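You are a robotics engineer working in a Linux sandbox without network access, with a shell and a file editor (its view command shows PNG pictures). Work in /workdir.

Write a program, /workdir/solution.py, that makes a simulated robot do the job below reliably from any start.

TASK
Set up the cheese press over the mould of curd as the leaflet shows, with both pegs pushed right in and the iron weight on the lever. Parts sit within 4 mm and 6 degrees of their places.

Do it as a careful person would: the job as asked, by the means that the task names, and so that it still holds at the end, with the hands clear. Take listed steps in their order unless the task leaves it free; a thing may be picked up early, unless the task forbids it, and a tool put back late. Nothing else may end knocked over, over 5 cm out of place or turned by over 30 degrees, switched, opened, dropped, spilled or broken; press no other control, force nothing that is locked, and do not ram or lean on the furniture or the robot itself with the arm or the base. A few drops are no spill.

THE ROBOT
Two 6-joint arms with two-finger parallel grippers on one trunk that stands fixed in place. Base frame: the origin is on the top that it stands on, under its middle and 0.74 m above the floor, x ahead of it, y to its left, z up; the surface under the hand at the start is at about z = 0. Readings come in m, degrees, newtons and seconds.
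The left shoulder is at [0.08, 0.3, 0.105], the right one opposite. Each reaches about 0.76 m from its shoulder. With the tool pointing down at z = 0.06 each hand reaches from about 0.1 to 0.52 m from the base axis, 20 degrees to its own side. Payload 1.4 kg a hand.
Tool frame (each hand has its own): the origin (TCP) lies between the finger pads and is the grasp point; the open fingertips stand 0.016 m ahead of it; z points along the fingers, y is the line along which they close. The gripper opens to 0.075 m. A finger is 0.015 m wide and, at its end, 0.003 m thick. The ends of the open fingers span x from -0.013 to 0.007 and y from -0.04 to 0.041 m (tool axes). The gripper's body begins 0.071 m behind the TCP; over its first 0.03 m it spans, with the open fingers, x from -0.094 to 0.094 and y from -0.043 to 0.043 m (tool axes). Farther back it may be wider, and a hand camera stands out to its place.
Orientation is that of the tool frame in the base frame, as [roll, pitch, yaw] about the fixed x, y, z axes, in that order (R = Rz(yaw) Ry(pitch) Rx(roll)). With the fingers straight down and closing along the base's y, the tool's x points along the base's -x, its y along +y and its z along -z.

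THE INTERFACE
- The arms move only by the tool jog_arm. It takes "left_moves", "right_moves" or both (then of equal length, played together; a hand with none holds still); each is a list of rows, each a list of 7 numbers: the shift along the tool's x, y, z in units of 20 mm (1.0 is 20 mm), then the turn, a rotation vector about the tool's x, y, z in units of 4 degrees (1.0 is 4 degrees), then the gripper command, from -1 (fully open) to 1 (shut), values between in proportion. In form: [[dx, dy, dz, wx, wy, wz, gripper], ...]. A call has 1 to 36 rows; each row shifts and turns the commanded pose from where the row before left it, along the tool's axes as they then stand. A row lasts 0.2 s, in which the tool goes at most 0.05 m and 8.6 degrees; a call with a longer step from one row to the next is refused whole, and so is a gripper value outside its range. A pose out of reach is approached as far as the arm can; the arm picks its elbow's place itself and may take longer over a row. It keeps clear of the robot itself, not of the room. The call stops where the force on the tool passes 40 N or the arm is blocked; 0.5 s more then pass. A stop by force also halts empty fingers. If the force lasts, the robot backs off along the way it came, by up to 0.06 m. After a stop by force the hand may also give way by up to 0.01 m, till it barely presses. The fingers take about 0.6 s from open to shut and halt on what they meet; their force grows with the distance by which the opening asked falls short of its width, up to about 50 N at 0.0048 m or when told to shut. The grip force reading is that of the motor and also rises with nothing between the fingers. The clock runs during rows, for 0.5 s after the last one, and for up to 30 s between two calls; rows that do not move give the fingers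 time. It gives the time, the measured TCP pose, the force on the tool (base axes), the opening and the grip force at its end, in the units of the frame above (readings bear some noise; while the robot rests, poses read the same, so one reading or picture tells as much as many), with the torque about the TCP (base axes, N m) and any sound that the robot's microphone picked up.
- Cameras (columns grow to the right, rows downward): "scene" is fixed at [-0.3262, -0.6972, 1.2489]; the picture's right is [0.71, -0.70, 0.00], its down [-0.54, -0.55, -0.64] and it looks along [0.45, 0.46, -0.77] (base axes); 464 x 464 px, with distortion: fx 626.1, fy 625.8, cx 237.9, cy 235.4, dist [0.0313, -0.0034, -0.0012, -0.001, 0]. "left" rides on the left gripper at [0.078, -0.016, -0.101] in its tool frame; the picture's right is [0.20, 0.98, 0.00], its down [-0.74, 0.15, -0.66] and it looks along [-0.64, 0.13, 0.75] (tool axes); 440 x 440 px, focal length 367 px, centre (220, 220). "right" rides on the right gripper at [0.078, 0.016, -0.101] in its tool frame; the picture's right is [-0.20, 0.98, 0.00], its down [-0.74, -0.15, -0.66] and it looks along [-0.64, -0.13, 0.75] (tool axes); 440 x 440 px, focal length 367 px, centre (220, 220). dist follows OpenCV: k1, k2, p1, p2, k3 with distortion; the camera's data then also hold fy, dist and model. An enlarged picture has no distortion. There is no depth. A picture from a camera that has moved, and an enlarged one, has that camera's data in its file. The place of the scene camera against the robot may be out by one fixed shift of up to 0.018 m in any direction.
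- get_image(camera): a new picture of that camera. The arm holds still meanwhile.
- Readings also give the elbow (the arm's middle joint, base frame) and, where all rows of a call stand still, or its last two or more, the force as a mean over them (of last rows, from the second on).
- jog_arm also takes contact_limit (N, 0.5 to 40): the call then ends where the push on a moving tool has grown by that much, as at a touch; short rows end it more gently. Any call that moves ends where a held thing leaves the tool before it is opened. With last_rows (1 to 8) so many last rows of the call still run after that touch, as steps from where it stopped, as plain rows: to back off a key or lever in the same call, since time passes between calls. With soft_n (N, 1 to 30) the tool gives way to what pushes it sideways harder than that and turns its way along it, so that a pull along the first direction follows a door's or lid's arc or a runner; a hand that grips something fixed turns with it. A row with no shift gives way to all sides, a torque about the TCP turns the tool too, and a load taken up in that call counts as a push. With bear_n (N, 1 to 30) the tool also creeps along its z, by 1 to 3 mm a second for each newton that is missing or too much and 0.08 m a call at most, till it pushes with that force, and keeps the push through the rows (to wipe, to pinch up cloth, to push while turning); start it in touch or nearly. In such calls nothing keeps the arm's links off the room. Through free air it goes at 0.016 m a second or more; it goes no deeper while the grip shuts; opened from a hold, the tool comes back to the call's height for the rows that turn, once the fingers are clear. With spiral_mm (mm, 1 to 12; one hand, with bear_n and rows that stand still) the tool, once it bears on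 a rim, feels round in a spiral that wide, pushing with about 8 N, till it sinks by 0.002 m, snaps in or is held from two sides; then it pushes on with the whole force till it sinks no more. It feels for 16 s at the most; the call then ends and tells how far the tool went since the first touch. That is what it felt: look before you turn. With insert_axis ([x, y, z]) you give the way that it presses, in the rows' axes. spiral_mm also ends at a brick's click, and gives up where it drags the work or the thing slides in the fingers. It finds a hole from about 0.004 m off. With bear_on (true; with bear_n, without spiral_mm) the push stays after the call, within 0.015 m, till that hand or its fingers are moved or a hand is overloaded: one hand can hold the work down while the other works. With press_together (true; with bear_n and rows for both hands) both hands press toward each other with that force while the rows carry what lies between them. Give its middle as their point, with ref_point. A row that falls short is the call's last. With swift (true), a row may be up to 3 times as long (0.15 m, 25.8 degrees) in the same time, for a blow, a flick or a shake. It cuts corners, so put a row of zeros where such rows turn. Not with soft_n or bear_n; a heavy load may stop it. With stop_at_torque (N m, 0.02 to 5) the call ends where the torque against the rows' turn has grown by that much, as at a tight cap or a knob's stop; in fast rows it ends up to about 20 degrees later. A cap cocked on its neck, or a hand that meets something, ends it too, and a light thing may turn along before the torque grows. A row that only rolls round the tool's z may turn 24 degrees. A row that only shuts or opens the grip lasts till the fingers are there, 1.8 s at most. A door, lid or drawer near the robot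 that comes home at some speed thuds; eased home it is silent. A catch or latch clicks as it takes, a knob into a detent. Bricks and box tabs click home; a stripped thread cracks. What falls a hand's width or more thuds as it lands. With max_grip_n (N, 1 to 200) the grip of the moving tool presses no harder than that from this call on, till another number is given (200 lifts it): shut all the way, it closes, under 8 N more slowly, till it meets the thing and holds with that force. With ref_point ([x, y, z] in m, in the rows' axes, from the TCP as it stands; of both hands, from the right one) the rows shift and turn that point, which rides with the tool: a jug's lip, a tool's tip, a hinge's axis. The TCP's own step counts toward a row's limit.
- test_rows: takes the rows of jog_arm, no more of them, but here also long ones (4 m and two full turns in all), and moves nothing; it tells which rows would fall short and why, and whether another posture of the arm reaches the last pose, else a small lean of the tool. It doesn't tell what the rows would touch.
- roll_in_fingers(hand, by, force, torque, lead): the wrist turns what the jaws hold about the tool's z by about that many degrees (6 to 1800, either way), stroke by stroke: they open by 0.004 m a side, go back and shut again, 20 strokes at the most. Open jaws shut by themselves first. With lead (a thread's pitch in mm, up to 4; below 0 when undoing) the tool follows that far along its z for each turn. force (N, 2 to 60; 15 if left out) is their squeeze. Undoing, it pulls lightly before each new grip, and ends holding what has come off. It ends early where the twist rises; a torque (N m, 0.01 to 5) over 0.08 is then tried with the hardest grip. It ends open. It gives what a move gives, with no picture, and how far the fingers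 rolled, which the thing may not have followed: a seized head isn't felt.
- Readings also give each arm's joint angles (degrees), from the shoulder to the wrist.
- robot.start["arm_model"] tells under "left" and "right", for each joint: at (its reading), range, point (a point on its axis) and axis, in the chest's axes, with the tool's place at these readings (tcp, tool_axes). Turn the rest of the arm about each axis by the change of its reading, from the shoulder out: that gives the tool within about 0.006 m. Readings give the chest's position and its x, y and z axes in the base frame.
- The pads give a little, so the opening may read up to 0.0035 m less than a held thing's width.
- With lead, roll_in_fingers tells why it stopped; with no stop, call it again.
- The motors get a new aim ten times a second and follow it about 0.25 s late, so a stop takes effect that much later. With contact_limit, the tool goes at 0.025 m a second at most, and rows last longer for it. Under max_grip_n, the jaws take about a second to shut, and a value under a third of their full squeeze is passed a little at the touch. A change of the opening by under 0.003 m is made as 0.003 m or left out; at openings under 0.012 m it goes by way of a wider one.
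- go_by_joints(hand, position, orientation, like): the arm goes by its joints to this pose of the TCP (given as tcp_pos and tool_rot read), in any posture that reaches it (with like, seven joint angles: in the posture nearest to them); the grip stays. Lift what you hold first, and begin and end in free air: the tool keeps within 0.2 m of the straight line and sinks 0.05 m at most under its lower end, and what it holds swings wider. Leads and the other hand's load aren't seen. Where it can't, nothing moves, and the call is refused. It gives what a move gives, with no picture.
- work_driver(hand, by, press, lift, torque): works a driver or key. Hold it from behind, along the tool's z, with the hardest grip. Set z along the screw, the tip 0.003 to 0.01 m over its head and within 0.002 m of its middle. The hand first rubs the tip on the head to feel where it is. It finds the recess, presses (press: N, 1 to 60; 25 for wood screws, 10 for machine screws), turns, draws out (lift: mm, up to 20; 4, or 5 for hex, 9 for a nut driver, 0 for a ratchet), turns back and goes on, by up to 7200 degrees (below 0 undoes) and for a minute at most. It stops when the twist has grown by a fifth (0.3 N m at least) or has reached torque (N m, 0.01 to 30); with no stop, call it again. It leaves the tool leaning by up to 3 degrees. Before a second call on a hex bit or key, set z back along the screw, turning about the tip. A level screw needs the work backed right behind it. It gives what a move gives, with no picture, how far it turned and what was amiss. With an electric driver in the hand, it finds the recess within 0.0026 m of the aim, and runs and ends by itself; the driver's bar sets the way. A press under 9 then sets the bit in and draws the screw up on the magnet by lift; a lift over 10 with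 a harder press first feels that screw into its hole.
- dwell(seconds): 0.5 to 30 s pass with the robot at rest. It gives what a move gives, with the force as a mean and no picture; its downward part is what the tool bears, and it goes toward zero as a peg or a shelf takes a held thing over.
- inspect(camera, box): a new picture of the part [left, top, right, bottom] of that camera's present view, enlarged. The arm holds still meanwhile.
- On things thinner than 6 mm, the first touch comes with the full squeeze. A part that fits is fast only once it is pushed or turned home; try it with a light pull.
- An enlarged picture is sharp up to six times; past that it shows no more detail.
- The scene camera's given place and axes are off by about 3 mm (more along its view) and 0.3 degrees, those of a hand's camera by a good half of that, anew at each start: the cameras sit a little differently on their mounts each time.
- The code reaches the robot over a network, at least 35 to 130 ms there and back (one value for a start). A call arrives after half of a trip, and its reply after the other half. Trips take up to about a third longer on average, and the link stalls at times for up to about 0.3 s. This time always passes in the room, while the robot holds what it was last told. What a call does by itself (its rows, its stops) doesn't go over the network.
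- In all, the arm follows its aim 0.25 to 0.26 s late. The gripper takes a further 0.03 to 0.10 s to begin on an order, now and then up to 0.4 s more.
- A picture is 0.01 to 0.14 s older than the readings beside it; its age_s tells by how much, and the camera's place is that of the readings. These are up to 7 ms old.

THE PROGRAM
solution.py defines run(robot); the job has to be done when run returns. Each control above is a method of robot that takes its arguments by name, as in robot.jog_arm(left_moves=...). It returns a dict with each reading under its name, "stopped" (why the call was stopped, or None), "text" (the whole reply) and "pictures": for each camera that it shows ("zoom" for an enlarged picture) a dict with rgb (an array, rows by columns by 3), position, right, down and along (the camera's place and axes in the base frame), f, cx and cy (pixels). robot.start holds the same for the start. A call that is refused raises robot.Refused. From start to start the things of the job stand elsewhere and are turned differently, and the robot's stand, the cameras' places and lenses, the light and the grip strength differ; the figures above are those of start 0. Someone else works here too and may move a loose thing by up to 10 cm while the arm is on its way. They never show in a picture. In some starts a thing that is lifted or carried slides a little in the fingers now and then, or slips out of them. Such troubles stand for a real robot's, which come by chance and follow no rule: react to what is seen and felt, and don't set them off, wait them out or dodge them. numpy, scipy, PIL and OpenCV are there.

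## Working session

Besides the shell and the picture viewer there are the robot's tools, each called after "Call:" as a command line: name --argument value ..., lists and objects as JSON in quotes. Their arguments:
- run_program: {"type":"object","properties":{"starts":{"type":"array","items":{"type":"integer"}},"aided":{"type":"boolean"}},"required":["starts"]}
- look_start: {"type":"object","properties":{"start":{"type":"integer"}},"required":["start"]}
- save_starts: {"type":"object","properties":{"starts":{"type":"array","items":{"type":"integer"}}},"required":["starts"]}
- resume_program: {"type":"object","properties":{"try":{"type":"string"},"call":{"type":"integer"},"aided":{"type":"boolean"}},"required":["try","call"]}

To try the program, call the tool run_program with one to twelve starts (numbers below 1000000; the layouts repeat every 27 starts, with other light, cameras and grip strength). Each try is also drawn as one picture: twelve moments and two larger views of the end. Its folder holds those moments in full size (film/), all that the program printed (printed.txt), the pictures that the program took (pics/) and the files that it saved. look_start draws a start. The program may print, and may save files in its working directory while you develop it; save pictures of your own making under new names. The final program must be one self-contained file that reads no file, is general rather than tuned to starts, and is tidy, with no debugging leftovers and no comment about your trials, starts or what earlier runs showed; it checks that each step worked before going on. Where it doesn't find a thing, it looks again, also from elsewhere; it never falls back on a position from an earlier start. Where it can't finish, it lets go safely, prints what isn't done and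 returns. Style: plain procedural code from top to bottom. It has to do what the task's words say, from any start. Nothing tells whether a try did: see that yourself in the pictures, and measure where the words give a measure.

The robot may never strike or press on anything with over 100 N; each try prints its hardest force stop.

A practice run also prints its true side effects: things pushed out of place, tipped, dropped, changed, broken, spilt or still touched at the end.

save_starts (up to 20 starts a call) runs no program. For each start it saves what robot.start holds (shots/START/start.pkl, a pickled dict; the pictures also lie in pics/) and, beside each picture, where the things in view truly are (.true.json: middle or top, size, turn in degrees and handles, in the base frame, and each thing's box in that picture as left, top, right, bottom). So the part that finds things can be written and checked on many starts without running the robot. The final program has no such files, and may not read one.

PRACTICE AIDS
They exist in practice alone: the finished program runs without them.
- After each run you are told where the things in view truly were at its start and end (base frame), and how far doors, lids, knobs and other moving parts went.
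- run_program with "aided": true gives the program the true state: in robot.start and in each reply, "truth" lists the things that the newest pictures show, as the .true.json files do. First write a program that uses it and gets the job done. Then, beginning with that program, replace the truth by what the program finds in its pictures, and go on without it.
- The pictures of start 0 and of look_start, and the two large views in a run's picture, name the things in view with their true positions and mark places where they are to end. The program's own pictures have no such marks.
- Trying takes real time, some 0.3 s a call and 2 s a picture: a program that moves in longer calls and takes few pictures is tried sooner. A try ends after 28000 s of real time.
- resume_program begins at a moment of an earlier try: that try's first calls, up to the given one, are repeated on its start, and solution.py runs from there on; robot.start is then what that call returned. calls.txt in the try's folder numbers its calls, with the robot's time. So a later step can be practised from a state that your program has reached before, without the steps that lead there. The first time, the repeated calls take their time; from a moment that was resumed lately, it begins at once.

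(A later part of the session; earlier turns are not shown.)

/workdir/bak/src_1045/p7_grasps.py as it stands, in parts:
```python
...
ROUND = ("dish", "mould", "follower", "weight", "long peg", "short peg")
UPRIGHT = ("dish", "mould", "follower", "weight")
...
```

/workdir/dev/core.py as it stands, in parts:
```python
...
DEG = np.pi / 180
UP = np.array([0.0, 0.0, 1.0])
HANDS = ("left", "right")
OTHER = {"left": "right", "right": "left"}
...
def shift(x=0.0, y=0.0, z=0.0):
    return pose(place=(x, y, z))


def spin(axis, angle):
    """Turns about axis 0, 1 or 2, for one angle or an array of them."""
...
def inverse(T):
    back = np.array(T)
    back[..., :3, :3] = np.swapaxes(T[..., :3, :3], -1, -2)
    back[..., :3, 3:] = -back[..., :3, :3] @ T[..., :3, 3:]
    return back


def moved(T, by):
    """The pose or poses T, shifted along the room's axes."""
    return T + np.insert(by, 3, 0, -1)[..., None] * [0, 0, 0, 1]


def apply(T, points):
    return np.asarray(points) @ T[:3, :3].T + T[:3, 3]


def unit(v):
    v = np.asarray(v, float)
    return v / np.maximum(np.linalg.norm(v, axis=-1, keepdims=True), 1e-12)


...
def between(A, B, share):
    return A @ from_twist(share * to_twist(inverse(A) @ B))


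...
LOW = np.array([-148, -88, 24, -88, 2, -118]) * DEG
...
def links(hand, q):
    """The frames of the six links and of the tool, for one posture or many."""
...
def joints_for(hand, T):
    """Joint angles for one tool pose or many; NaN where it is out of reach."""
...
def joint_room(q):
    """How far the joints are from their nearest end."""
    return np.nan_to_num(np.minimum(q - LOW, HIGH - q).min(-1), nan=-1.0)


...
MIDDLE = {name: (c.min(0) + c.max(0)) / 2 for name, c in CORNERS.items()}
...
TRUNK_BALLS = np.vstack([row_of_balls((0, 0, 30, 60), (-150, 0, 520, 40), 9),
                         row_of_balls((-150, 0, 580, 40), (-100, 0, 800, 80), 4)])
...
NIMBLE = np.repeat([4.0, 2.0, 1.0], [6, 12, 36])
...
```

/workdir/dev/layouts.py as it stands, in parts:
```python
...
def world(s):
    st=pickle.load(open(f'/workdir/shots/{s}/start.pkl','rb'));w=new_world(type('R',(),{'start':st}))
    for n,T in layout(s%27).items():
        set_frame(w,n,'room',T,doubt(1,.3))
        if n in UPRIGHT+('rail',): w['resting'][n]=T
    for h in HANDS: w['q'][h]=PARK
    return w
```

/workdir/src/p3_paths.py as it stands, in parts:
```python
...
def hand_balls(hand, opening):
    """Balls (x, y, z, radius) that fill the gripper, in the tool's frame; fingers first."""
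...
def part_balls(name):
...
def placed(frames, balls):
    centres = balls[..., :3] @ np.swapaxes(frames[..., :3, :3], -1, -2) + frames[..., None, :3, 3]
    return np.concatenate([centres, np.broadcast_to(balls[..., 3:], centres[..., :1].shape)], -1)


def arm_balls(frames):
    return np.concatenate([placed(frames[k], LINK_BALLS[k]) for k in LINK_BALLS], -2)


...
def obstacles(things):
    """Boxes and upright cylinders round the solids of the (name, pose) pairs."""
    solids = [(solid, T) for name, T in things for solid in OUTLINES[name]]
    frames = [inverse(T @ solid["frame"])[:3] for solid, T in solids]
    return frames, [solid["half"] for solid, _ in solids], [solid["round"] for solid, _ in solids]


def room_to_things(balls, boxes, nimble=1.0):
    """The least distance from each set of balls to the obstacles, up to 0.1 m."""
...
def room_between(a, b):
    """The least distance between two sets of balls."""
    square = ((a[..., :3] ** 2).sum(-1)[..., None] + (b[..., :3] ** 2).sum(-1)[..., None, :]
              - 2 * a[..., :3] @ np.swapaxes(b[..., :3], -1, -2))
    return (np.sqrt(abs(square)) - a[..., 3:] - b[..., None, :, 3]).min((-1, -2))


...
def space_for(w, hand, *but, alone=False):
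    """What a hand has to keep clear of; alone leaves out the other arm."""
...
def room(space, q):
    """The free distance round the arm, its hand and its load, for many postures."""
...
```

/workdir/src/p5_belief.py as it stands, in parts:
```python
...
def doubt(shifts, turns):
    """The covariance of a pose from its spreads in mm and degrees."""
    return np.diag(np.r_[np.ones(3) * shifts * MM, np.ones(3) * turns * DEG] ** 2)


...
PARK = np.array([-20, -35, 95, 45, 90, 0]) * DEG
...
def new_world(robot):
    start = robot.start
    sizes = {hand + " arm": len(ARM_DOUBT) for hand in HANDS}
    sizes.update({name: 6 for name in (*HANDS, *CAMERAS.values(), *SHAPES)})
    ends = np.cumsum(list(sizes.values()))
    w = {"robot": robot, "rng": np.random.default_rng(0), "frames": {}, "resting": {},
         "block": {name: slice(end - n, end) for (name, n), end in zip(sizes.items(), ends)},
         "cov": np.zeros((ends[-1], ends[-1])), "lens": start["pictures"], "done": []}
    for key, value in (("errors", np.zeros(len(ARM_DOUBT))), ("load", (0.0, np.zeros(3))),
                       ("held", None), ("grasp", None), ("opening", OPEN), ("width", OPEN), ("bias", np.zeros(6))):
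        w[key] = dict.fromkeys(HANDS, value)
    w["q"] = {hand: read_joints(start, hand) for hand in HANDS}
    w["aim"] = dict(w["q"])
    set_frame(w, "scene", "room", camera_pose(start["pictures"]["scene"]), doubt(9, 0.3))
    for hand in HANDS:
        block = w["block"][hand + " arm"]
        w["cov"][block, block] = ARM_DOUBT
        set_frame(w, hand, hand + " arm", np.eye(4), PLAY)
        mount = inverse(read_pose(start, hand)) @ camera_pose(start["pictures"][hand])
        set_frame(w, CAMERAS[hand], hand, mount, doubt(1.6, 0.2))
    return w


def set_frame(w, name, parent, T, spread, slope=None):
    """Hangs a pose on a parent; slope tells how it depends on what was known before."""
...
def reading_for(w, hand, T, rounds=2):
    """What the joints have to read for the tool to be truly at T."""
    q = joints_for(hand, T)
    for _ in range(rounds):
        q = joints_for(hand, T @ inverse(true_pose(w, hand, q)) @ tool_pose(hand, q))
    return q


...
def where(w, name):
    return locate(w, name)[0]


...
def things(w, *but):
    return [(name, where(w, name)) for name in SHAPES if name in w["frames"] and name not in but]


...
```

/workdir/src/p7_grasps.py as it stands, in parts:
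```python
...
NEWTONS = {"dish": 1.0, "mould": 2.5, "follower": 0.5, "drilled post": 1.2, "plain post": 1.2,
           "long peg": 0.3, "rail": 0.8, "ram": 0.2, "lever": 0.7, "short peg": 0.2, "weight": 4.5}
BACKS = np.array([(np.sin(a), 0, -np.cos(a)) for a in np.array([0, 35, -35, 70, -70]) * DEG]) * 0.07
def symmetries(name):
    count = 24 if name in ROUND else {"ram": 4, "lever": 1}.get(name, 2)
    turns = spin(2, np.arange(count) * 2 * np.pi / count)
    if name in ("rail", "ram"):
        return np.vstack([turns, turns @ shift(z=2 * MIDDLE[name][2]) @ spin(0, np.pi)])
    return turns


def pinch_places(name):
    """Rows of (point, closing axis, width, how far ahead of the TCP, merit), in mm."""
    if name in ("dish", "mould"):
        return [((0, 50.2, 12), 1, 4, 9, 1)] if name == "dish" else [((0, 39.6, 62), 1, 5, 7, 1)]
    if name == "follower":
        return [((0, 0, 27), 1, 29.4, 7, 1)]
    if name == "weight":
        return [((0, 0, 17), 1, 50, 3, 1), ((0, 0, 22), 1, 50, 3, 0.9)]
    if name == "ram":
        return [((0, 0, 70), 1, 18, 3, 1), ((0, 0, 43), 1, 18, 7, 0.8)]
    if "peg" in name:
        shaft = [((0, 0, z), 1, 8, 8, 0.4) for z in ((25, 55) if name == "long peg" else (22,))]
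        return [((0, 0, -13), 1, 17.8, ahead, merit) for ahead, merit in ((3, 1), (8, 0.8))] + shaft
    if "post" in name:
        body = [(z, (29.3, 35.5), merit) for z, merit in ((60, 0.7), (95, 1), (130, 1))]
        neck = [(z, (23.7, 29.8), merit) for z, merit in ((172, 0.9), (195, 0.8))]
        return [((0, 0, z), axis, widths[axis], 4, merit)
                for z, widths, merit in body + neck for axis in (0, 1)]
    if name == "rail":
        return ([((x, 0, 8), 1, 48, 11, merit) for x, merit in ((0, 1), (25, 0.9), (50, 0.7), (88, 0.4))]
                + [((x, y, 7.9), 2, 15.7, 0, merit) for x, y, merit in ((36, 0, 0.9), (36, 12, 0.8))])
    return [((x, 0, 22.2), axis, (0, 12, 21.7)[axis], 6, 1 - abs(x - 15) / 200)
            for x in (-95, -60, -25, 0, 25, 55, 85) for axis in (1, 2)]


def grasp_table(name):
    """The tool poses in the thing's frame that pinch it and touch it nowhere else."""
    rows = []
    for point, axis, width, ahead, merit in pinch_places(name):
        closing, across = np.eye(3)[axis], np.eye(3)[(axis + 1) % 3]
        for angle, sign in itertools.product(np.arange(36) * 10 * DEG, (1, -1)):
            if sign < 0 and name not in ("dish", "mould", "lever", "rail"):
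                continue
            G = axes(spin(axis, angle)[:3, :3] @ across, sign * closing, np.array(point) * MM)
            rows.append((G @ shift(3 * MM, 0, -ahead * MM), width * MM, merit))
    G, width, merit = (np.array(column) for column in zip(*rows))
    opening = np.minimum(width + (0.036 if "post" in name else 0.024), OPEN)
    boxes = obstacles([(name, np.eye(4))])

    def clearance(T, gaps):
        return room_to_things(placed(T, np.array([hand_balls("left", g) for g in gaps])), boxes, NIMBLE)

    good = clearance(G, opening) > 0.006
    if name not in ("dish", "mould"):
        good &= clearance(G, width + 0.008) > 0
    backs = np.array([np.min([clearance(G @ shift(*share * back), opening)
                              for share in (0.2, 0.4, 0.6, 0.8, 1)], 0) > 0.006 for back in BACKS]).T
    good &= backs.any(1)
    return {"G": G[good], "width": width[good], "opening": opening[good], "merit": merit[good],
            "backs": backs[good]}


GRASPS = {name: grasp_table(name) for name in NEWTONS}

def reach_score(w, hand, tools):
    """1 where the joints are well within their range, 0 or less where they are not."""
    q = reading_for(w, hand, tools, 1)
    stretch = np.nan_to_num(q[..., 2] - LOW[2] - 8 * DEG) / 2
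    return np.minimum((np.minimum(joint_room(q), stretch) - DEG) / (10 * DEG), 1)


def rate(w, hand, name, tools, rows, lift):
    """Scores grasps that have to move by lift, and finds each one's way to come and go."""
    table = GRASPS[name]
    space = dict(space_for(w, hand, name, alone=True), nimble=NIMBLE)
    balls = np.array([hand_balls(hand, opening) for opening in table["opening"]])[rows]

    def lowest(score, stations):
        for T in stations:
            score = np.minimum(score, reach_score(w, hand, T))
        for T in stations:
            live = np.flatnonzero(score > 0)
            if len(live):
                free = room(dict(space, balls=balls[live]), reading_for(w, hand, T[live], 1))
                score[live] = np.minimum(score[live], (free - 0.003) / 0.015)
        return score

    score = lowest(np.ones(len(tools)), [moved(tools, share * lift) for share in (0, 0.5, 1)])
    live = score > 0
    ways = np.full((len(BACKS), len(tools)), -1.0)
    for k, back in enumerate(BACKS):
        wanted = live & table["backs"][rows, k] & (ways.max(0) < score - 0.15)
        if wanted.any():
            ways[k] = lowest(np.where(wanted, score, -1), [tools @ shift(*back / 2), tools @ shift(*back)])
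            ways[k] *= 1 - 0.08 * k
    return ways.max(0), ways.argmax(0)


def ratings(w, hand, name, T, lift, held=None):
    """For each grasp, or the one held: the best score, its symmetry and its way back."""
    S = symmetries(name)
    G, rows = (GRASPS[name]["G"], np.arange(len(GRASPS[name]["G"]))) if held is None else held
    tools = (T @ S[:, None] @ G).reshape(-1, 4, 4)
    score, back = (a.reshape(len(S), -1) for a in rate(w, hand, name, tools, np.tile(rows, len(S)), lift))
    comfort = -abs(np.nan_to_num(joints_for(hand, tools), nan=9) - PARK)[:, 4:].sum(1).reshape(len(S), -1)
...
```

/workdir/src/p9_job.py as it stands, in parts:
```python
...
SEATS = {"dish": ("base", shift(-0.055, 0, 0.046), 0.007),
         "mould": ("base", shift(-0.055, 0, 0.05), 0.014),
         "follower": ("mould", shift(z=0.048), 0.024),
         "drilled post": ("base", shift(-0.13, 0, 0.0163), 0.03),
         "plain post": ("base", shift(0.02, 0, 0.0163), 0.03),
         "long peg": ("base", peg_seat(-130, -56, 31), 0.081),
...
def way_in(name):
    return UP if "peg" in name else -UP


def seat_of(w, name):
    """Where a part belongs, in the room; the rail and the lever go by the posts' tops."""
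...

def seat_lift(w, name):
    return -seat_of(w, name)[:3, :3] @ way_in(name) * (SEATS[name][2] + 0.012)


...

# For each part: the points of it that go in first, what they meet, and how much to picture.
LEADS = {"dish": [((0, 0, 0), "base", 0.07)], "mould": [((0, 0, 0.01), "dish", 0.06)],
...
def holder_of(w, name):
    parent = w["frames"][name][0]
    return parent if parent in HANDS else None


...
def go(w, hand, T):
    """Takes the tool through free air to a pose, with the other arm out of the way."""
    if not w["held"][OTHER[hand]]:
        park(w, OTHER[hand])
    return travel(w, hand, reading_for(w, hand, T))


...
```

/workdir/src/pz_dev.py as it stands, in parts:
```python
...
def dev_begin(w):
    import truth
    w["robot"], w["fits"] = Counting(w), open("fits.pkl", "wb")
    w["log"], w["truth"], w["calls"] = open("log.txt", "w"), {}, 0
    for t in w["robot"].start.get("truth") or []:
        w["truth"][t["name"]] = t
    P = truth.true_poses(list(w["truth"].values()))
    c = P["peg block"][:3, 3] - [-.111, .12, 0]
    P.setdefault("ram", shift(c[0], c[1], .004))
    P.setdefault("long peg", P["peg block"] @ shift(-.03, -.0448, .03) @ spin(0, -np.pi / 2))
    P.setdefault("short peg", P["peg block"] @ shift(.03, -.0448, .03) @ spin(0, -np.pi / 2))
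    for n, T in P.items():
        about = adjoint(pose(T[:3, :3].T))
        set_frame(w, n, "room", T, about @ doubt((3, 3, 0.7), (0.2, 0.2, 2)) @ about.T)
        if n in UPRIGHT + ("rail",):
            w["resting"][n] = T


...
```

```bash
cd /workdir; export OMP_NUM_THREADS=1 OPENBLAS_NUM_THREADS=1; cp -r src bak/src_1200; python3 - <<'E'
s=open('src/p7_grasps.py').read()
a=s.index('def reach_score');
s=s[:a]+'''def reach_score(w, hand, tools):
    """1 where the joints are well within their range, 0 or less where they are not."""
    q = reading_for(w, hand, tools, 1)
    stretch = np.nan_to_num(q[..., 2] - LOW[2] - 8 * DEG) / 2
    score = np.minimum((np.minimum(joint_room(q), stretch) - DEG) / (10 * DEG), 1)
    for posture in w["shunned"][hand]:
        score = np.where(abs(q - posture).max(-1) < 0.25, np.minimum(score, 0.3) / 4, score)
    return score


def rate(w, hand, name, stations, rows, ends=1):
    """Scores grasps that pass through the stations, and finds the way back that is free
    at the first station or two."""
    table = GRASPS[name]
    space = dict(space_for(w, hand, name, alone=True), nimble=NIMBLE)

    def lowest(score, stations):
        for T in stations:
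            live = np.flatnonzero(score > 0)
            score[live] = np.minimum(score[live], reach_score(w, hand, T[live]))
        for T in stations:
            live = np.flatnonzero(score > 0)
            if len(live):
                free = room(dict(space, balls=table[hand][rows[live]]), reading_for(w, hand, T[live], 1))
                score[live] = np.minimum(score[live], (free - 0.002) / 0.016)
        return score

    score = lowest(np.ones(len(rows)), stations)
    ways = np.full((len(BACKS), len(rows)), -1.0)
    for k, back in enumerate(BACKS):
        wanted = (score > 0) & table["backs"][rows, k] & (ways.max(0) < 0.85 * score)
        away = [T @ shift(*share * back) for T in stations[:ends] for share in (0.5, 1)]
        ways[k] = lowest(np.where(wanted, score, -1), away) * (1 - 0.06 * k)
    return ways.max(0), ways.argmax(0)


def swept(w, hand, name, rows, stations):
    """For each grasp, the balls of the arm and the hand at all of the stations."""
    return np.concatenate([np.concatenate([arm_balls(links(hand, reading_for(w, hand, T, 1))),
                                           placed(T, GRASPS[name][hand][rows])], -2)
                           for T in stations], -2)


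def with_backs(tools, back):
    return [moved(tools, share * np.einsum("nij,nj->ni", tools[:, :3, :3], BACKS[back]))
            for share in (0, 0.5, 1)]


def ratings(w, hand, name, poses, held=None, ends=1, company=None):
    """For each grasp, or the one held, that takes a thing through these poses: the best score,
    its symmetry and its way back. It has to leave room for one of the postures in company."""
    S = symmetries(name)
    G, rows = (GRASPS[name]["G"], np.arange(len(GRASPS[name]["G"]))) if held is None else held
    stations, all_rows = [(T @ S[:, None] @ G).reshape(-1, 4, 4) for T in poses], np.tile(rows, len(S))
    score, back = rate(w, hand, name, stations, all_rows, ends)
    live = np.flatnonzero(score > 0)
    if company is not None and len(live):
        balls = swept(w, hand, name, all_rows[live], [stations[0][live], stations[-1][live]])
        fits = [np.minimum(value, room_between(balls, other) / 0.025 - 0.3) for value, other in company]
        score[live] = np.minimum(score[live], np.max(fits + [np.zeros(len(live))], 0))
    comfort = -abs(np.nan_to_num(joints_for(hand, stations[0]), nan=9) - PARK)[:, 4:].sum(1)
    best = np.where(score > 0, score + 0.05 * comfort, -9).reshape(len(S), -1).argmax(0)
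    chosen = best * len(rows) + np.arange(len(rows))
    return {"score": score[chosen], "turn": S[best], "back": back[chosen], "G": G, "row": rows}


def chosen_grasp(hand, rating, k):
    return {"hand": hand, "G": rating["turn"][k] @ rating["G"][k], "row": rating["row"][k],
            "back": rating["back"][k]}


def sliding_grasps(w, name, start, goal, hands=HANDS, company=None):
    """Grasps that move a thing from one place to a near one without lifting it; the best first."""
    grasps = []
    for hand in hands:
        rating = ratings(w, hand, name, [start, goal, between(start, goal, 0.5)], None, 2, company)
        order, values = shortlist(w, name, rating, 24)
        grasps += [dict(chosen_grasp(hand, rating, k), value=value) for k, value in zip(order, values)]
    return sorted(grasps, key=lambda grasp: -grasp["value"])


def strain(name, T, G):
    """The twist of a thing's weight about the line of the pads, as a share of what they bear."""
    tools = T @ G
    lever = (T[..., :3, :] @ np.r_[MIDDLE[name], 1]) - tools[..., :3, 3]
    return NEWTONS[name] * abs((np.cross(lever, UP) * tools[..., :3, 1]).sum(-1)) / 0.15


def stations_for(w, name, in_air):
    """Poses at which a thing can change hands or grasps."""
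    rng = w["rng"]
    if in_air:
        T = np.tile(np.eye(4), (1200, 1, 1))
        T[:, :3, :3] = Rotation.random(len(T), random_state=rng).as_matrix()
        T = moved(T @ shift(*-MIDDLE[name]), rng.uniform((0.22, -0.25, 0.14), (0.58, 0.25, 0.42), (len(T), 3)))
    else:
        rest = resting_pose(w, name)
        T = spin(2, rng.uniform(0, 2 * np.pi, 1500)) @ moved(rest, -apply(rest, MIDDLE[name]) * [1, 1, 0])
        T = moved(T, rng.uniform((0.1, -0.55, 0), (0.6, 0.55, 0), (len(T), 3)))
    balls = placed(T, part_balls(name))
    free = np.minimum(room_to_things(balls, obstacles(things(w, name))),
                      room_between(balls, np.vstack([TRUNK_BALLS, *map(stand_balls, HANDS)])))
    if in_air:
        free = np.minimum(free, (balls[..., 2] - balls[..., 3]).min(1)) - 0.025
    return T[free > 0.025]


def shortlist(w, name, rating, count):
    value = rating["score"] * GRASPS[name]["merit"][rating["row"]]
    order = np.argsort(-value * w["rng"].uniform(0.4, 1, len(value)))[:count]
    return order[value[order] > 0], value[order][value[order] > 0]


def best_station(w, name, giver, first, taker, last, in_air):
    """The best pose and pair of grasps for passing a thing on, or None."""
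    table, rng, S = GRASPS[name], w["rng"], symmetries(name)
    stations = stations_for(w, name, in_air)
    choices = []
    for hand, rating, turns, count in ((giver, first, S if name in ROUND else S[:1], 40), (taker, last, S, 110)):
        order, value = shortlist(w, name, rating, 40)
        if not len(order) or not len(stations):
            return None
        i, j = np.divmod(rng.permutation(len(order) * len(turns)), len(turns))
        G, rows = turns[j] @ rating["G"][order[i]], rating["row"][order[i]]
        balls = placed(stations[0] @ G, table[hand][rows])
        keep = np.flatnonzero(in_air | (((balls[..., 2] - balls[..., 3]) * NIMBLE).min(1) > 0.005))[:count]
        if not len(keep):
            return None
        value = np.minimum(reach_score(w, hand, stations[:, None] @ G[keep]), value[i[keep]])
        value *= np.clip(1.2 - strain(name, stations[:, None], G[keep]), 0, 1)
        choices.append((order[i[keep]], G[keep], rows[keep], value))
    (one, G1, rows1, values1), (_, G2, rows2, values2) = choices
    total = np.minimum(values1[:, :, None], values2[:, None])
    if in_air:
        apart = room_between(placed(G1, table[giver][rows1])[:, None], placed(G2, table[taker][rows2]))
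        total = np.minimum(total, apart / 0.02 - 0.2)
    total = (total * rng.uniform(0.7, 1, total.shape)).reshape(len(stations), -1)
    k = np.argsort(-total.max(1))[:150]
    a, b = np.divmod(total[k].argmax(1), len(G2))
    T, heights = stations[k], (0,) if in_air else (0, 0.03)
    tools = T @ G1[a], T @ G2[b]
    (score1, back1), (score2, back2) = (
        rate(w, hand, name, [moved(tool, height * UP) for height in heights], rows)
        for hand, tool, rows in zip((giver, taker), tools, (rows1[a], rows2[b])))
    value = np.minimum.reduce([total[k].max(1), score1, score2])
    if in_air:
        ways = [swept(w, hand, name, rows, with_backs(tool, back)) for hand, tool, rows, back
                in zip((giver, taker), tools, (rows1[a], rows2[b]), (back1, back2))]
        count = ways[0].shape[1] // 3
        free = np.minimum(room_between(ways[0][:, :count], ways[1]), room_between(ways[0], ways[1][:, :count]))
        value = np.minimum(value, free / 0.02 - 0.2)
    n = np.nan_to_num(value, nan=-1).argmax()
    if not value[n] > 0:
        return None
    return {"value": value[n], "first": one[a[n]], "station": T[n], "tool": tools[0][n],
            "in air": in_air, "back": back1[n],
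            "next": {"hand": taker, "G": G2[b[n]], "row": rows2[b[n]], "back": back2[n]}}


def plan_route(w, name, way_out, way_in, company):
    """How a thing gets from the poses of its way out to those of its way in: in one grasp, or by
    way of a station. None if it can't."""
    holder = w["frames"][name][0]
    free = [hand for hand in HANDS if w["held"][hand] in (None, name)]
    lasts = {hand: ratings(w, hand, name, way_in, company=company[hand]) for hand in free}
    if holder in HANDS:
        held = inverse(w["frames"][name][1])[None], np.array([w["grasp"][holder]["row"]])
        firsts = {holder: {"score": np.ones(1), "G": held[0], "row": held[1]}}
        direct = {holder: ratings(w, holder, name, way_in, held, company=company[holder])}
    else:
        firsts, direct = {hand: ratings(w, hand, name, way_out) for hand in free}, lasts
    routes = []
    for hand, last in direct.items():
        scores = np.maximum([firsts[hand]["score"], last["score"]], 0)
        value = (0.8 * scores.min(0) + 0.2 * scores.prod(0)) * GRASPS[name]["merit"][last["row"]]
        k = (value * w["rng"].uniform(0.97, 1, len(value))).argmax()
        routes.append({"value": value[k] * (4 if holder in HANDS else 2), "hand": hand, "first": k,
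                       "station": None, "turn": last["turn"][k], "back": last["back"][k]})
    if max(route["value"] for route in routes) < 0.6:
        for giver, taker, in_air in itertools.product(firsts, free, (False, True)):
            if (giver != taker and name not in UPRIGHT) if in_air else resting_pose(w, name) is not None:
                route = best_station(w, name, giver, firsts[giver], taker, lasts[taker], in_air)
                routes += [dict(route, hand=giver)] if route else []
    route = max(routes, key=lambda route: route["value"])
    if route["value"] <= 0:
        return None
    if holder not in HANDS:
        route["pick"] = chosen_grasp(route["hand"], firsts[route["hand"]], route["first"])
    return route
'''
s=s.replace('''    return {"G": G[good], "width": width[good], "opening": opening[good], "merit": merit[good],
            "backs": backs[good]}
''','''    table = {hand: np.array([hand_balls(hand, apart) for apart in opening[good]]) for hand in HANDS}
    return dict(table, G=G[good], width=width[good], opening=opening[good], merit=merit[good],
                backs=backs[good])
''')
s=s.replace('''        return [((0, 0, -13), 1, 17.8, ahead, merit) for ahead, merit in ((3, 1), (8, 0.8))] + shaft''',
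'''        return [((0, 0, z), 1, 17.8, ahead, merit)
                for z, ahead, merit in ((-13, 3, 1), (-13, 8, 0.85), (-18, 6, 0.7))] + shaft''')
s=s.replace('''def pinch_places(name):''','''def resting_pose(w, name):
    """How a thing can be set down on the table, if it can."""
    if "peg" in name:
        tilt = (93.7 if name == "long peg" else 90) * DEG
        return shift(z=0.0089) @ spin(1, tilt) @ shift(z=0.003)
    return np.eye(4) if name in UPRIGHT + ("rail",) else None


def pinch_places(name):''')
s=s.replace('resting_pose(w, name)','resting_pose(name)')
open('src/p7_grasps.py','w').write(s)
s=open('src/p5_belief.py').read()
s=s.replace('''"frames": {}, "resting": {},''','''"frames": {},''').replace('''("grasp", None), ''','''("grasp", None), ("shunned", ()), ''')
open('src/p5_belief.py','w').write(s)
for f in ('dev/layouts.py','dev/mock.py','src/pz_dev.py'):
    s=open(f).read()
    s=s.replace("        if n in UPRIGHT+('rail',): w['resting'][n]=T\n","").replace('''        if n in UPRIGHT + ("rail",):\n            w["resting"][n] = T\n''','')
    open(f,'w').write(s)
s=open('src/p9_job.py').read()
a=s.index('def seat_lift');b=s.index('# For each part: the points of it')
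s=s[:a]+'''def before_seat(w, name, left):
    """The pose of a part with this much of its way in still to go."""
    return seat_of(w, name) @ shift(*-way_in(name) * left)


def freeing(w, name):
    """The shift that frees a part from where it lies."""
    T = where(w, name)
    if "peg" in name and T[2, 3] > 0.02:
        return -T[:3, 2] * (SEATS[name][2] + 0.008)
    return UP * (0.042 if name == "ram" else 0.03)


def levelling_grasps(w, hand, company=None):
    return sliding_grasps(w, "lever", where(w, "lever"), seat_of(w, "lever"), [hand], company)


def levelling_postures(w, hand):
    """The worth and the balls of the postures in which a hand could hold the lever level."""
    grasps = levelling_grasps(w, hand)
    if not grasps:
        return []
    G, rows, back, value = (np.array([grasp[key] for grasp in grasps]) for key in ("G", "row", "back", "value"))
    return list(zip(value, swept(w, hand, "lever", rows, with_backs(where(w, "lever") @ G, back))))


HALF_WAY = 0.05


def plan_step(w, name):
    """The best route of a part to its seat. The long peg may be gripped anew half way out or in."""
    start, by, depth = where(w, name), freeing(w, name), SEATS[name][2] + 0.012
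    company = {hand: levelling_postures(w, OTHER[hand]) if name == "short peg" else None for hand in HANDS}
    outs, ins = [(0, {"value": 9})], [(0, {"value": 9})]
    if name == "long peg":
        finishes = sliding_grasps(w, name, before_seat(w, name, HALF_WAY), seat_of(w, name))
        ins += [(HALF_WAY, grasp) for grasp in finishes[:1]]
        if not holder_of(w, name) and np.linalg.norm(by) > HALF_WAY + 0.02:
            draws = sliding_grasps(w, name, start, moved(start, HALF_WAY * unit(by)))
            outs += [(HALF_WAY, grasp) for grasp in draws[:1]]
    routes = []
    for (drawn, draw), (left, finish) in itertools.product(outs, ins):
        if max([route["value"] for route in routes], default=0) > 1:
            break
        route = plan_route(w, name, [moved(start, a) for a in np.linspace(drawn * unit(by), by, 3)],
                           [before_seat(w, name, a) for a in np.linspace(left, depth, 3)], company)
        if route:
            value = min(route["value"], 2 * draw["value"], 2 * finish["value"])
            routes.append(dict(route, value=value * 0.8 ** np.count_nonzero([drawn, left]),
                               draw=drawn and draw, left=left))
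    return max(routes, key=lambda route: route["value"], default=None)


'''+s[b:]
open('src/p9_job.py','w').write(s)
E
python3 tools/build.py; cat > /tmp/c2.py <<'E'
import sys;sys.path.insert(0,'/workdir/dev')
from layouts import *
names=sys.argv[1].split(',') if sys.argv[1]!='all' else list(SEATS)
for s in map(int,sys.argv[2:]):
    w=world(s);o=[];t=time.time()
    for n in SEATS:
        if n in names:
            r=plan_step(w,n)
            if r is None: o.append(n[:5]+':NONE')
            else:
                o.append('%s:%s%s%s%s %.1f'%(n[:3],'('+r['draw']['hand'][0]+')' if r['draw'] else '',r['hand'][0].upper(),'' if r['station'] is None else ('~' if r['in air'] else '_')+r['next']['hand'][0].upper(),'+' if r['left'] else '',r['value']/(2 if r['station'] is None else 1)))
        set_frame(w,n,'room',seat_of(w,n),doubt(1,.3))
    print(s,' '.join(o),'%.0fs'%(time.time()-t),flush=True)
E
(python3 /tmp/c2.py all $(seq 0 2 26) > /tmp/o1.txt 2>&1 &  python3 /tmp/c2.py all $(seq 1 2 26) > /tmp/o2.txt 2>&1; wait); sort -n /tmp/o1.txt /tmp/o2.txt
```

```text
0 dis:L 1.0 mou:L 1.0 fol:L 1.0 dri:L~R 0.3 pla:R~L 0.4 lon:(r)R~L 0.3 rai:R~L 0.6 ram:R 0.4 lever:NONE sho:R~L 0.1 wei:L 0.3 21s
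1 dis:L 1.0 mou:L 1.0 fol:L 1.0 dri:R~L 0.8 pla:R 0.5 long :NONE rai:R~L 0.1 ram:L 0.7 lev:L~R 0.7 sho:L 0.7 wei:L 0.9 10s
2 dis:R 1.0 mou:L 1.0 fol:R 0.7 dri:R~L 0.8 pla:R 1.0 lon:R 0.8 rai:R~L 0.6 ram:R 1.0 lev:R~L 0.4 sho:R_L 0.5 wei:R 0.9 12s
3 dis:L 1.0 mou:L 1.0 fol:L 1.0 dri:R 0.8 pla:R 1.0 long :NONE rai:R~L 0.1 ram:R 1.0 lev:R~L 0.6 sho:L_L 0.2 wei:L_R 0.9 12s
4 dis:L 1.0 mou:L 1.0 fol:L 0.9 dri:R 0.9 pla:R 0.9 long :NONE rai:R~L 0.6 ram:R 1.0 lev:L 0.5 sho:R_L 0.4 wei:L_R 0.9 13s
5 dis:L 1.0 mou:L 1.0 fol:R 1.0 dri:L 1.0 pla:R 0.5 lon:(l)R+ 0.2 rai:R~L 0.7 ram:R 1.0 lev:L 0.4 sho:R~L 0.2 wei:R 0.9 18s
6 dis:L 1.0 mou:L 1.0 fol:L 1.0 dri:R~L 0.8 pla:R~L 0.8 long :NONE rai:R~L 0.7 ram:R 0.4 lev:L 0.3 sho:R~L 0.1 wei:L_R 0.0 13s
7 dis:R 1.0 mou:L 1.0 fol:L 1.0 dri:R~L 0.0 pla:L 1.0 long :NONE rai:R~L 0.7 ram:R 0.9 lev:R~L 0.6 sho:R 0.1 wei:L_R 0.9 11s
8 dis:R 1.0 mou:L 1.0 fol:R 0.7 dri:R 0.8 pla:R 0.9 lon:R 0.5 rai:R~L 0.5 ram:R 1.0 lev:R~L 0.3 sho:R_L 0.4 wei:L_R 0.9 13s
9 dis:R 1.0 mou:L 1.0 fol:L 0.8 dri:R 0.9 pla:R~L 0.0 lon:R+ 0.1 rai:R~L 0.7 ram:R 0.8 lev:R~L 0.5 sho:R_L 0.3 wei:R 0.2 18s
10 dis:L 1.0 mou:L 1.0 fol:L 0.9 dri:R 0.9 pla:R 0.9 lon:(l)R+ 0.1 rai:R~L 0.6 ram:R 1.0 lev:L 0.6 sho:R_L 0.2 wei:L_R 0.9 18s
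11 dis:R 1.0 mou:L 1.0 fol:R 0.5 dri:R~L 0.7 pla:R 0.9 long :NONE rai:R~L 0.7 ram:R 1.0 lev:R~L 0.8 sho:R_L 0.1 wei:L 0.9 10s
12 dis:L 1.0 mou:L 1.0 fol:L 1.0 dri:L 0.9 pla:R 1.0 lon:L+ 0.1 rai:L~R 0.6 ram:R~L 0.9 lev:L~R 0.8 sho:L 0.6 wei:L 0.3 18s
13 dis:L 1.0 mou:L 1.0 fol:L 1.0 dri:R~L 0.4 pla:R 0.7 lon:L+ 0.2 rai:L~R 0.5 ram:L 0.7 lev:L~R 0.3 sho:L 0.8 wei:L 0.9 13s
14 dis:R 1.0 mou:R 1.0 fol:R 1.0 dri:L 1.0 pla:R 0.9 lon:R 0.8 rai:R~L 0.6 ram:R 1.0 lev:R~L 0.5 sho:R_L 0.5 wei:R 0.9 12s
15 dis:R 1.0 mou:L 1.0 fol:R 1.0 dri:L 1.0 pla:R~L 0.4 lon:R 0.6 rai:R~L 0.6 ram:R 1.0 lev:R~L 0.5 sho:R_L 0.5 wei:R 0.9 14s
16 dis:L 1.0 mou:L 1.0 fol:L 1.0 dri:R~L 0.7 pla:L 0.9 long :NONE rai:L~R 0.7 ram:R~L 1.0 lev:R 0.3 sho:L 0.6 wei:L 0.8 14s
17 dis:L 1.0 mou:L 1.0 fol:L 1.0 dri:R 0.2 pla:L 0.7 lon:R+ 0.6 rai:R~L 0.3 ram:R 1.0 lev:L~R 0.8 sho:R 0.6 wei:L 0.9 11s
18 dis:R 1.0 mou:L 1.0 fol:L 0.8 dri:R 0.9 pla:R 1.0 lon:(l)R_R 0.3 rai:R~L 0.7 ram:R 1.0 lev:R~L 0.8 sho:L 0.1 wei:L_R 0.9 27s
19 dis:L 1.0 mou:L 1.0 fol:L 1.0 dri:R 1.0 pla:R 1.0 lon:R+ 0.7 rai:R~L 0.6 ram:R 0.5 lev:R 0.6 sho:L 0.3 wei:L_R 0.9 16s
20 dis:L 1.0 mou:L 1.0 fol:L 1.0 dri:R 0.9 pla:R 1.0 lon:(l)R_R 0.4 rai:R~L 0.7 ram:R 1.0 lev:L 0.5 sho:R~L 0.3 wei:L_R 0.9 25s
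21 dis:L 0.9 mou:L 1.0 fol:L 0.8 dri:R 0.5 pla:L 1.0 long :NONE rai:R~L 0.7 ram:R 1.0 lev:R~L 0.7 short:NONE wei:L 0.9 9s
22 dis:L 1.0 mou:L 1.0 fol:L 1.0 dri:R~L 0.7 pla:L 0.9 lon:L+ 0.1 rai:L~R 0.6 ram:L 0.7 lev:L~R 0.7 sho:L 0.8 wei:L 0.9 11s
23 dis:R 1.0 mou:L 1.0 fol:L 0.7 dri:R 1.0 pla:R~L 0.2 lon:R 0.6 rai:R~L 0.7 ram:R 1.0 lev:R~L 0.3 sho:R_L 0.4 wei:L_R 0.9 13s
24 dis:R 1.0 mou:L 0.6 fol:R 0.6 dri:R 0.7 pla:R 0.5 long :NONE rai:R~L 0.6 ram:R~L 1.0 lev:R~L 0.0 short:NONE wei:R 0.9 8s
25 dis:R 1.0 mou:L 1.0 fol:R 0.8 dri:R 1.0 pla:L~R 0.6 lon:(r)R+ 0.3 rai:R~L 0.7 ram:R 1.0 lev:R~L 0.6 sho:R_L 0.2 wei:L_R 0.9 21s
26 dis:L 1.0 mou:L 1.0 fol:L 0.8 dri:R 1.0 plain:NONE lon:(r)R+ 0.3 rai:R~L 0.7 ram:R 1.0 lev:L 0.4 sho:R~L 0.2 wei:L_R 0.9 19s
```

```bash
cd /workdir; export OMP_NUM_THREADS=1 OPENBLAS_NUM_THREADS=1; cat > /tmp/d1.py <<'E'
import sys;sys.path.insert(0,'/workdir/dev')
from layouts import *
name='long peg'
G=GRASPS[name]['G']
a=np.round(np.degrees(np.arctan2(G[:,0,2],G[:,2,2]))).astype(int);head=GRASPS[name]['width']>.01
zz=np.round((G[:,:3,3]+G[:,:3,2]*.008-G[:,:3,0]*.003)[:,2]*1000)
print('head',sorted(set(a[head])),'\n25',sorted(set(a[zz==25])),'\n55',sorted(set(a[zz==55])))
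def desc(r):
    ok=r['score']>0
    return ' | '.join(' '.join('%d:%d'%(x,10*r['score'][ok&m&(a==x)].max()) for x in sorted(set(a[ok&m]))) for m in (head,zz==25))
for s in map(int,sys.argv[1:]):
    w=world(s)
    for n in SEATS:
        if n==name: break
        if n in w['frames']: set_frame(w,n,'room',seat_of(w,n),doubt(1,.3))
    T=where(w,name);by=freeing(w,name)
    for h in HANDS:
        for lab,P,e in (('draw1',[T,moved(T,.05*unit(by))],2),('draw2',[moved(T,.05*unit(by)),moved(T,by)],1),('in1',[before_seat(w,name,x) for x in (.05,.07,.093)],1),('in2',[before_seat(w,name,x) for x in (.05,0)],2)):
            r=ratings(w,h,name,P,None,e)
            if r['score'].max()>0: print(s,h[0],lab,desc(r))
E
python3 /tmp/d1.py 1 16 4 6 3 11
```

```text
head [np.int64(-160), np.int64(-150), np.int64(-140), np.int64(-130), np.int64(-120), np.int64(-110), np.int64(-100), np.int64(-90), np.int64(-80), np.int64(-70), np.int64(-60), np.int64(-50), np.int64(-40), np.int64(-30), np.int64(-20), np.int64(-10), np.int64(0), np.int64(10), np.int64(20), np.int64(30), np.int64(40), np.int64(50), np.int64(60), np.int64(70), np.int64(80), np.int64(90), np.int64(100), np.int64(110), np.int64(120)] 
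25 [np.int64(-170), np.int64(-160), np.int64(-150), np.int64(-140), np.int64(-130), np.int64(-120), np.int64(-110), np.int64(-100), np.int64(-90), np.int64(-80), np.int64(-70), np.int64(30), np.int64(40), np.int64(50), np.int64(60), np.int64(70), np.int64(80), np.int64(90), np.int64(100), np.int64(110), np.int64(120), np.int64(130), np.int64(140), np.int64(150), np.int64(160), np.int64(170), np.int64(180)] 
55 [np.int64(-170), np.int64(-160), np.int64(-150), np.int64(-140), np.int64(-130), np.int64(-120), np.int64(-110), np.int64(-100), np.int64(-90), np.int64(-80), np.int64(-70), np.int64(-60), np.int64(20), np.int64(30), np.int64(40), np.int64(50), np.int64(60), np.int64(70), np.int64(80), np.int64(90), np.int64(100), np.int64(110), np.int64(120), np.int64(130), np.int64(140), np.int64(150), np.int64(160), np.int64(170), np.int64(180)]
1 l draw1 -80:2 -70:5 -60:7 -50:6 30:3 40:6 50:8 60:10 70:9 80:7 90:5 100:2 110:0 | 
1 l draw2 -100:1 -90:4 -80:7 -70:10 -60:6 60:1 70:10 80:10 90:10 100:9 110:5 | -90:0 -80:3 -70:6 30:4 40:4 50:10 60:10 70:10 80:7 90:2
1 l in1 70:5 80:8 90:5 100:0 | -80:2 -70:1 70:2
1 r draw1 -80:2 -70:5 -60:7 -50:6 30:0 40:6 50:8 60:10 70:6 80:3 90:2 | 
1 r draw2 -100:1 -90:4 -80:7 -70:10 -60:6 60:1 70:10 80:10 90:10 100:8 110:1 | -90:0 -80:3 -70:6 30:4 40:4 50:10 60:10 70:10 80:7 90:1
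16 l draw1 -90:2 -80:5 -70:8 -60:10 -50:2 30:0 40:10 50:10 60:10 70:9 80:7 90:5 100:2 110:0 | 
16 l draw2 -100:3 -90:7 -80:10 -70:10 -60:10 -50:8 30:0 40:10 50:10 60:10 70:10 80:10 90:10 100:9 110:5 | -90:2 -80:6 -70:9 30:0 40:10 50:10 60:10 70:10 80:6 90:2
16 l in1 80:1 90:3 100:0 | 70:0
16 r draw1 -80:0 -70:1 30:0 40:10 50:10 60:10 70:6 80:4 90:2 | 
16 r draw2 -90:2 -80:6 -70:7 -60:9 -50:3 30:0 40:10 50:10 60:10 70:10 80:10 90:10 100:8 110:2 | -80:0 -70:3 30:0 40:10 50:10 60:10 70:10 80:7 90:1
4 l in1 -90:0 -80:8 -70:7 70:10 80:10 90:7 100:0 | -70:4 60:9 70:2
4 l in2 -70:2 -60:8 -50:3 60:2 | 
4 r draw2 70:2 80:3 90:2 | 80:0
4 r in1 -80:8 -70:1 60:0 70:3 80:8 90:2 | -70:10 50:2 60:6
4 r in2 -70:7 -60:9 -50:3 50:3 60:1 | 
6 l in1 80:0 90:2 | 
6 r draw1 60:4 70:5 80:3 90:4 100:2 110:0 | 
6 r draw2 -90:0 -80:4 -70:3 60:5 70:10 80:10 90:10 100:8 110:4 | 60:7 70:8 80:7 90:2
3 l draw1 -90:5 -80:10 -70:10 -60:7 60:6 | 
3 l draw2 -110:0 -100:7 -90:10 -80:10 -70:3 60:4 70:10 80:2 | -90:7 -80:10 -70:10 60:8 70:1
3 l in1  | -110:1
3 r draw1 50:1 60:10 70:7 80:6 90:4 100:2 | 
3 r draw2 -90:0 -80:4 -70:2 60:9 70:10 80:10 90:10 100:9 110:3 | 50:1 60:10 70:10 80:7 90:2
11 l in1  | 50:3
11 r draw1 60:4 70:5 80:3 90:2 | 
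11 r draw2 -90:0 -80:4 -70:3 60:5 70:10 80:10 90:10 100:8 110:3 | 60:7 70:8 80:7 90:1
```

```bash
cd /workdir; export OMP_NUM_THREADS=1 OPENBLAS_NUM_THREADS=1; cat > /tmp/d3.py <<'E'
import sys;sys.path.insert(0,'/workdir/dev')
from layouts import *
w=world(2)
for n in list(w['frames']):
    if n in SHAPES: del w['frames'][n]
for yaw in map(int,sys.argv[1:]):
    print('yaw',yaw,' (drilled post x rows; y cols -0.5..0.5; long peg L,R digits)')
    for x in (.2,.27,.34,.41,.48):
        o=[]
        for y in np.arange(-.5,.51,.1):
            for n in list(w['frames']):
                if n in SHAPES: del w['frames'][n]
            set_frame(w,'base','room',shift(x,y)@spin(2,yaw*DEG)@shift(.13),doubt(1,.3))
            if room_between(placed(where(w,'base'),part_balls('base')),np.vstack([TRUNK_BALLS,*map(stand_balls,HANDS)]))<0: o.append('##');continue
            for n in list(SEATS)[:5]: set_frame(w,n,'room',seat_of(w,n),doubt(1,.3))
            t=''
            for h in HANDS:
                r=ratings(w,h,'long peg',[before_seat(w,'long peg',a) for a in (0,.046,.093)]);v=(r['score']*GRASPS['long peg']['merit']).max()
                t+='.' if v<=0 else '%d'%min(9,v*10)
            o.append(t)
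        print('%.2f'%x,' '.join(o),flush=True)
E
(python3 /tmp/d3.py -150 -120 -90 -60 -30 0 > /tmp/o1.txt 2>&1 &  python3 /tmp/d3.py 30 60 90 120 150 180 > /tmp/o2.txt 2>&1; wait); cat /tmp/o1.txt /tmp/o2.txt
```

```text
yaw -150  (drilled post x rows; y cols -0.5..0.5; long peg L,R digits)
0.20 .. ## ## ## ## ## ## ## ## ## ##
0.27 .3 45 ## ## ## ## ## ## ## ## ##
0.34 .8 48 ## ## ## 8. ## 7. ## ## ##
0.41 .8 28 88 88 88 81 8. 8. 7. 7. 7.
0.48 .8 .8 68 88 85 80 8. 8. 8. 7. 7.
yaw -120  (drilled post x rows; y cols -0.5..0.5; long peg L,R digits)
0.20 .. .. ## ## ## ## .. ## ## ## ##
0.27 .. .. .. ## ## ## .. .. .. ## ##
0.34 .. .. 38 58 37 88 .. .. 4. 7. 7.
0.41 .7 17 58 88 88 88 54 4. 8. 8. 8.
0.48 .8 18 48 88 88 88 85 80 8. 8. 8.
yaw -90  (drilled post x rows; y cols -0.5..0.5; long peg L,R digits)
0.20 .7 .. .. .. .3 .. 1. .. .. .. 7.
0.27 .8 .. .. .. 53 .. 35 .. .. .. 7.
0.34 .8 .. .. 21 85 33 58 1. .. 1. 8.
0.41 .8 .0 .. 52 88 88 88 26 .. 1. 8.
0.48 .8 .8 48 48 88 88 88 87 85 8. 8.
yaw -60  (drilled post x rows; y cols -0.5..0.5; long peg L,R digits)
0.20 .6 .5 .. .. .. .4 .. 0. .. .. ..
0.27 .7 .7 .. .. 1. 47 .. 2. .. .. ..
0.34 .7 .8 .3 .. 2. 58 70 75 80 .. ..
0.41 .8 .8 .8 14 45 68 88 88 87 72 7.
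0.48 .8 .8 .8 38 48 78 88 88 86 81 8.
yaw -30  (drilled post x rows; y cols -0.5..0.5; long peg L,R digits)
0.20 .1 .5 .3 .. .. 2. 45 .. 3. .. ..
0.27 .4 .6 .7 .5 .. 2. 46 68 78 55 3.
0.34 .5 .6 .7 .8 18 28 58 68 78 75 8.
0.41 .5 .7 .7 .8 08 28 58 78 78 84 8.
0.48 .4 .6 .8 .8 .8 18 48 68 85 8. 8.
yaw 0  (drilled post x rows; y cols -0.5..0.5; long peg L,R digits)
0.20 .0 .1 .5 .6 .8 28 28 48 58 68 7.
0.27 .0 .1 .5 .7 .8 28 28 48 58 73 7.
0.34 .0 .0 .5 .7 .7 18 28 48 58 73 7.
0.41 .0 .0 .5 .7 .8 .8 28 48 55 71 8.
0.48 .0 .0 .5 .5 .8 .8 18 28 53 5. 8.
yaw 30  (drilled post x rows; y cols -0.5..0.5; long peg L,R digits)
0.20 .. .0 .4 .6 .7 .7 28 28 48 63 7.
0.27 .0 .0 .1 .5 .7 .7 28 28 44 53 7.
0.34 .. .0 .0 .5 .5 .7 27 26 43 53 5.
0.41 .. .0 .0 .0 .5 .5 .5 24 23 41 5.
0.48 .. .. .0 .0 .0 .1 .3 13 22 2. 2.
yaw 60  (drilled post x rows; y cols -0.5..0.5; long peg L,R digits)
0.20 .. .. .0 .4 .5 .5 25 25 23 42 5.
0.27 .. .0 .0 .0 .2 .5 24 21 23 41 4.
0.34 .. .0 .0 .0 .0 .0 .0 21 21 2. 2.
0.41 .. .. .. .0 .0 .0 .0 .. 2. 2. 2.
0.48 .. .. .. .. .. .. .. .. .. 0. 1.
yaw 90  (drilled post x rows; y cols -0.5..0.5; long peg L,R digits)
0.20 .. .1 .. .0 .0 .0 .0 2. 2. 3. 4.
0.27 .. .. .. .0 .0 .0 00 2. 2. 2. 2.
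0.34 .. .. .. .0 .0 .. .. 2. 2. 2. 2.
0.41 .. .. .. .. .. .. .. .. .. .. ..
0.48 .. .. .. .. .. .. .. .. .. .. ..
yaw 120  (drilled post x rows; y cols -0.5..0.5; long peg L,R digits)
0.20 ## ## ## ## 70 ## ## ## ## 2. 2.
0.27 ## ## 20 5. 70 ## ## ## 2. 2. 2.
0.34 .0 .. .. .. 4. 4. 0. .. 2. 1. ..
0.41 .. .. .. .. .. .. .. .. .. .. ..
0.48 .. .. .. .. .. .. .. .. .. .. ..
yaw 150  (drilled post x rows; y cols -0.5..0.5; long peg L,R digits)
0.20 ## ## ## ## ## ## ## ## ## ## 2.
0.27 ## ## ## ## ## ## ## ## ## 2. 2.
0.34 ## ## ## 7. ## 7. ## ## ## 2. ..
0.41 .8 .5 3. 7. 7. 7. 7. 7. .. .. ..
0.48 .2 .. 1. 3. 7. 7. 4. 3. .. .. ..
yaw 180  (drilled post x rows; y cols -0.5..0.5; long peg L,R digits)
0.20 .7 ## ## ## ## ## ## ## ## ## 2.
0.27 .8 ## ## ## ## ## ## ## ## ## ..
0.34 .8 ## ## ## ## ## ## ## ## ## ..
0.41 .8 ## ## ## 8. 8. 8. ## ## ## ..
0.48 .8 .8 36 81 8. 8. 8. 7. 7. 4. ..
```

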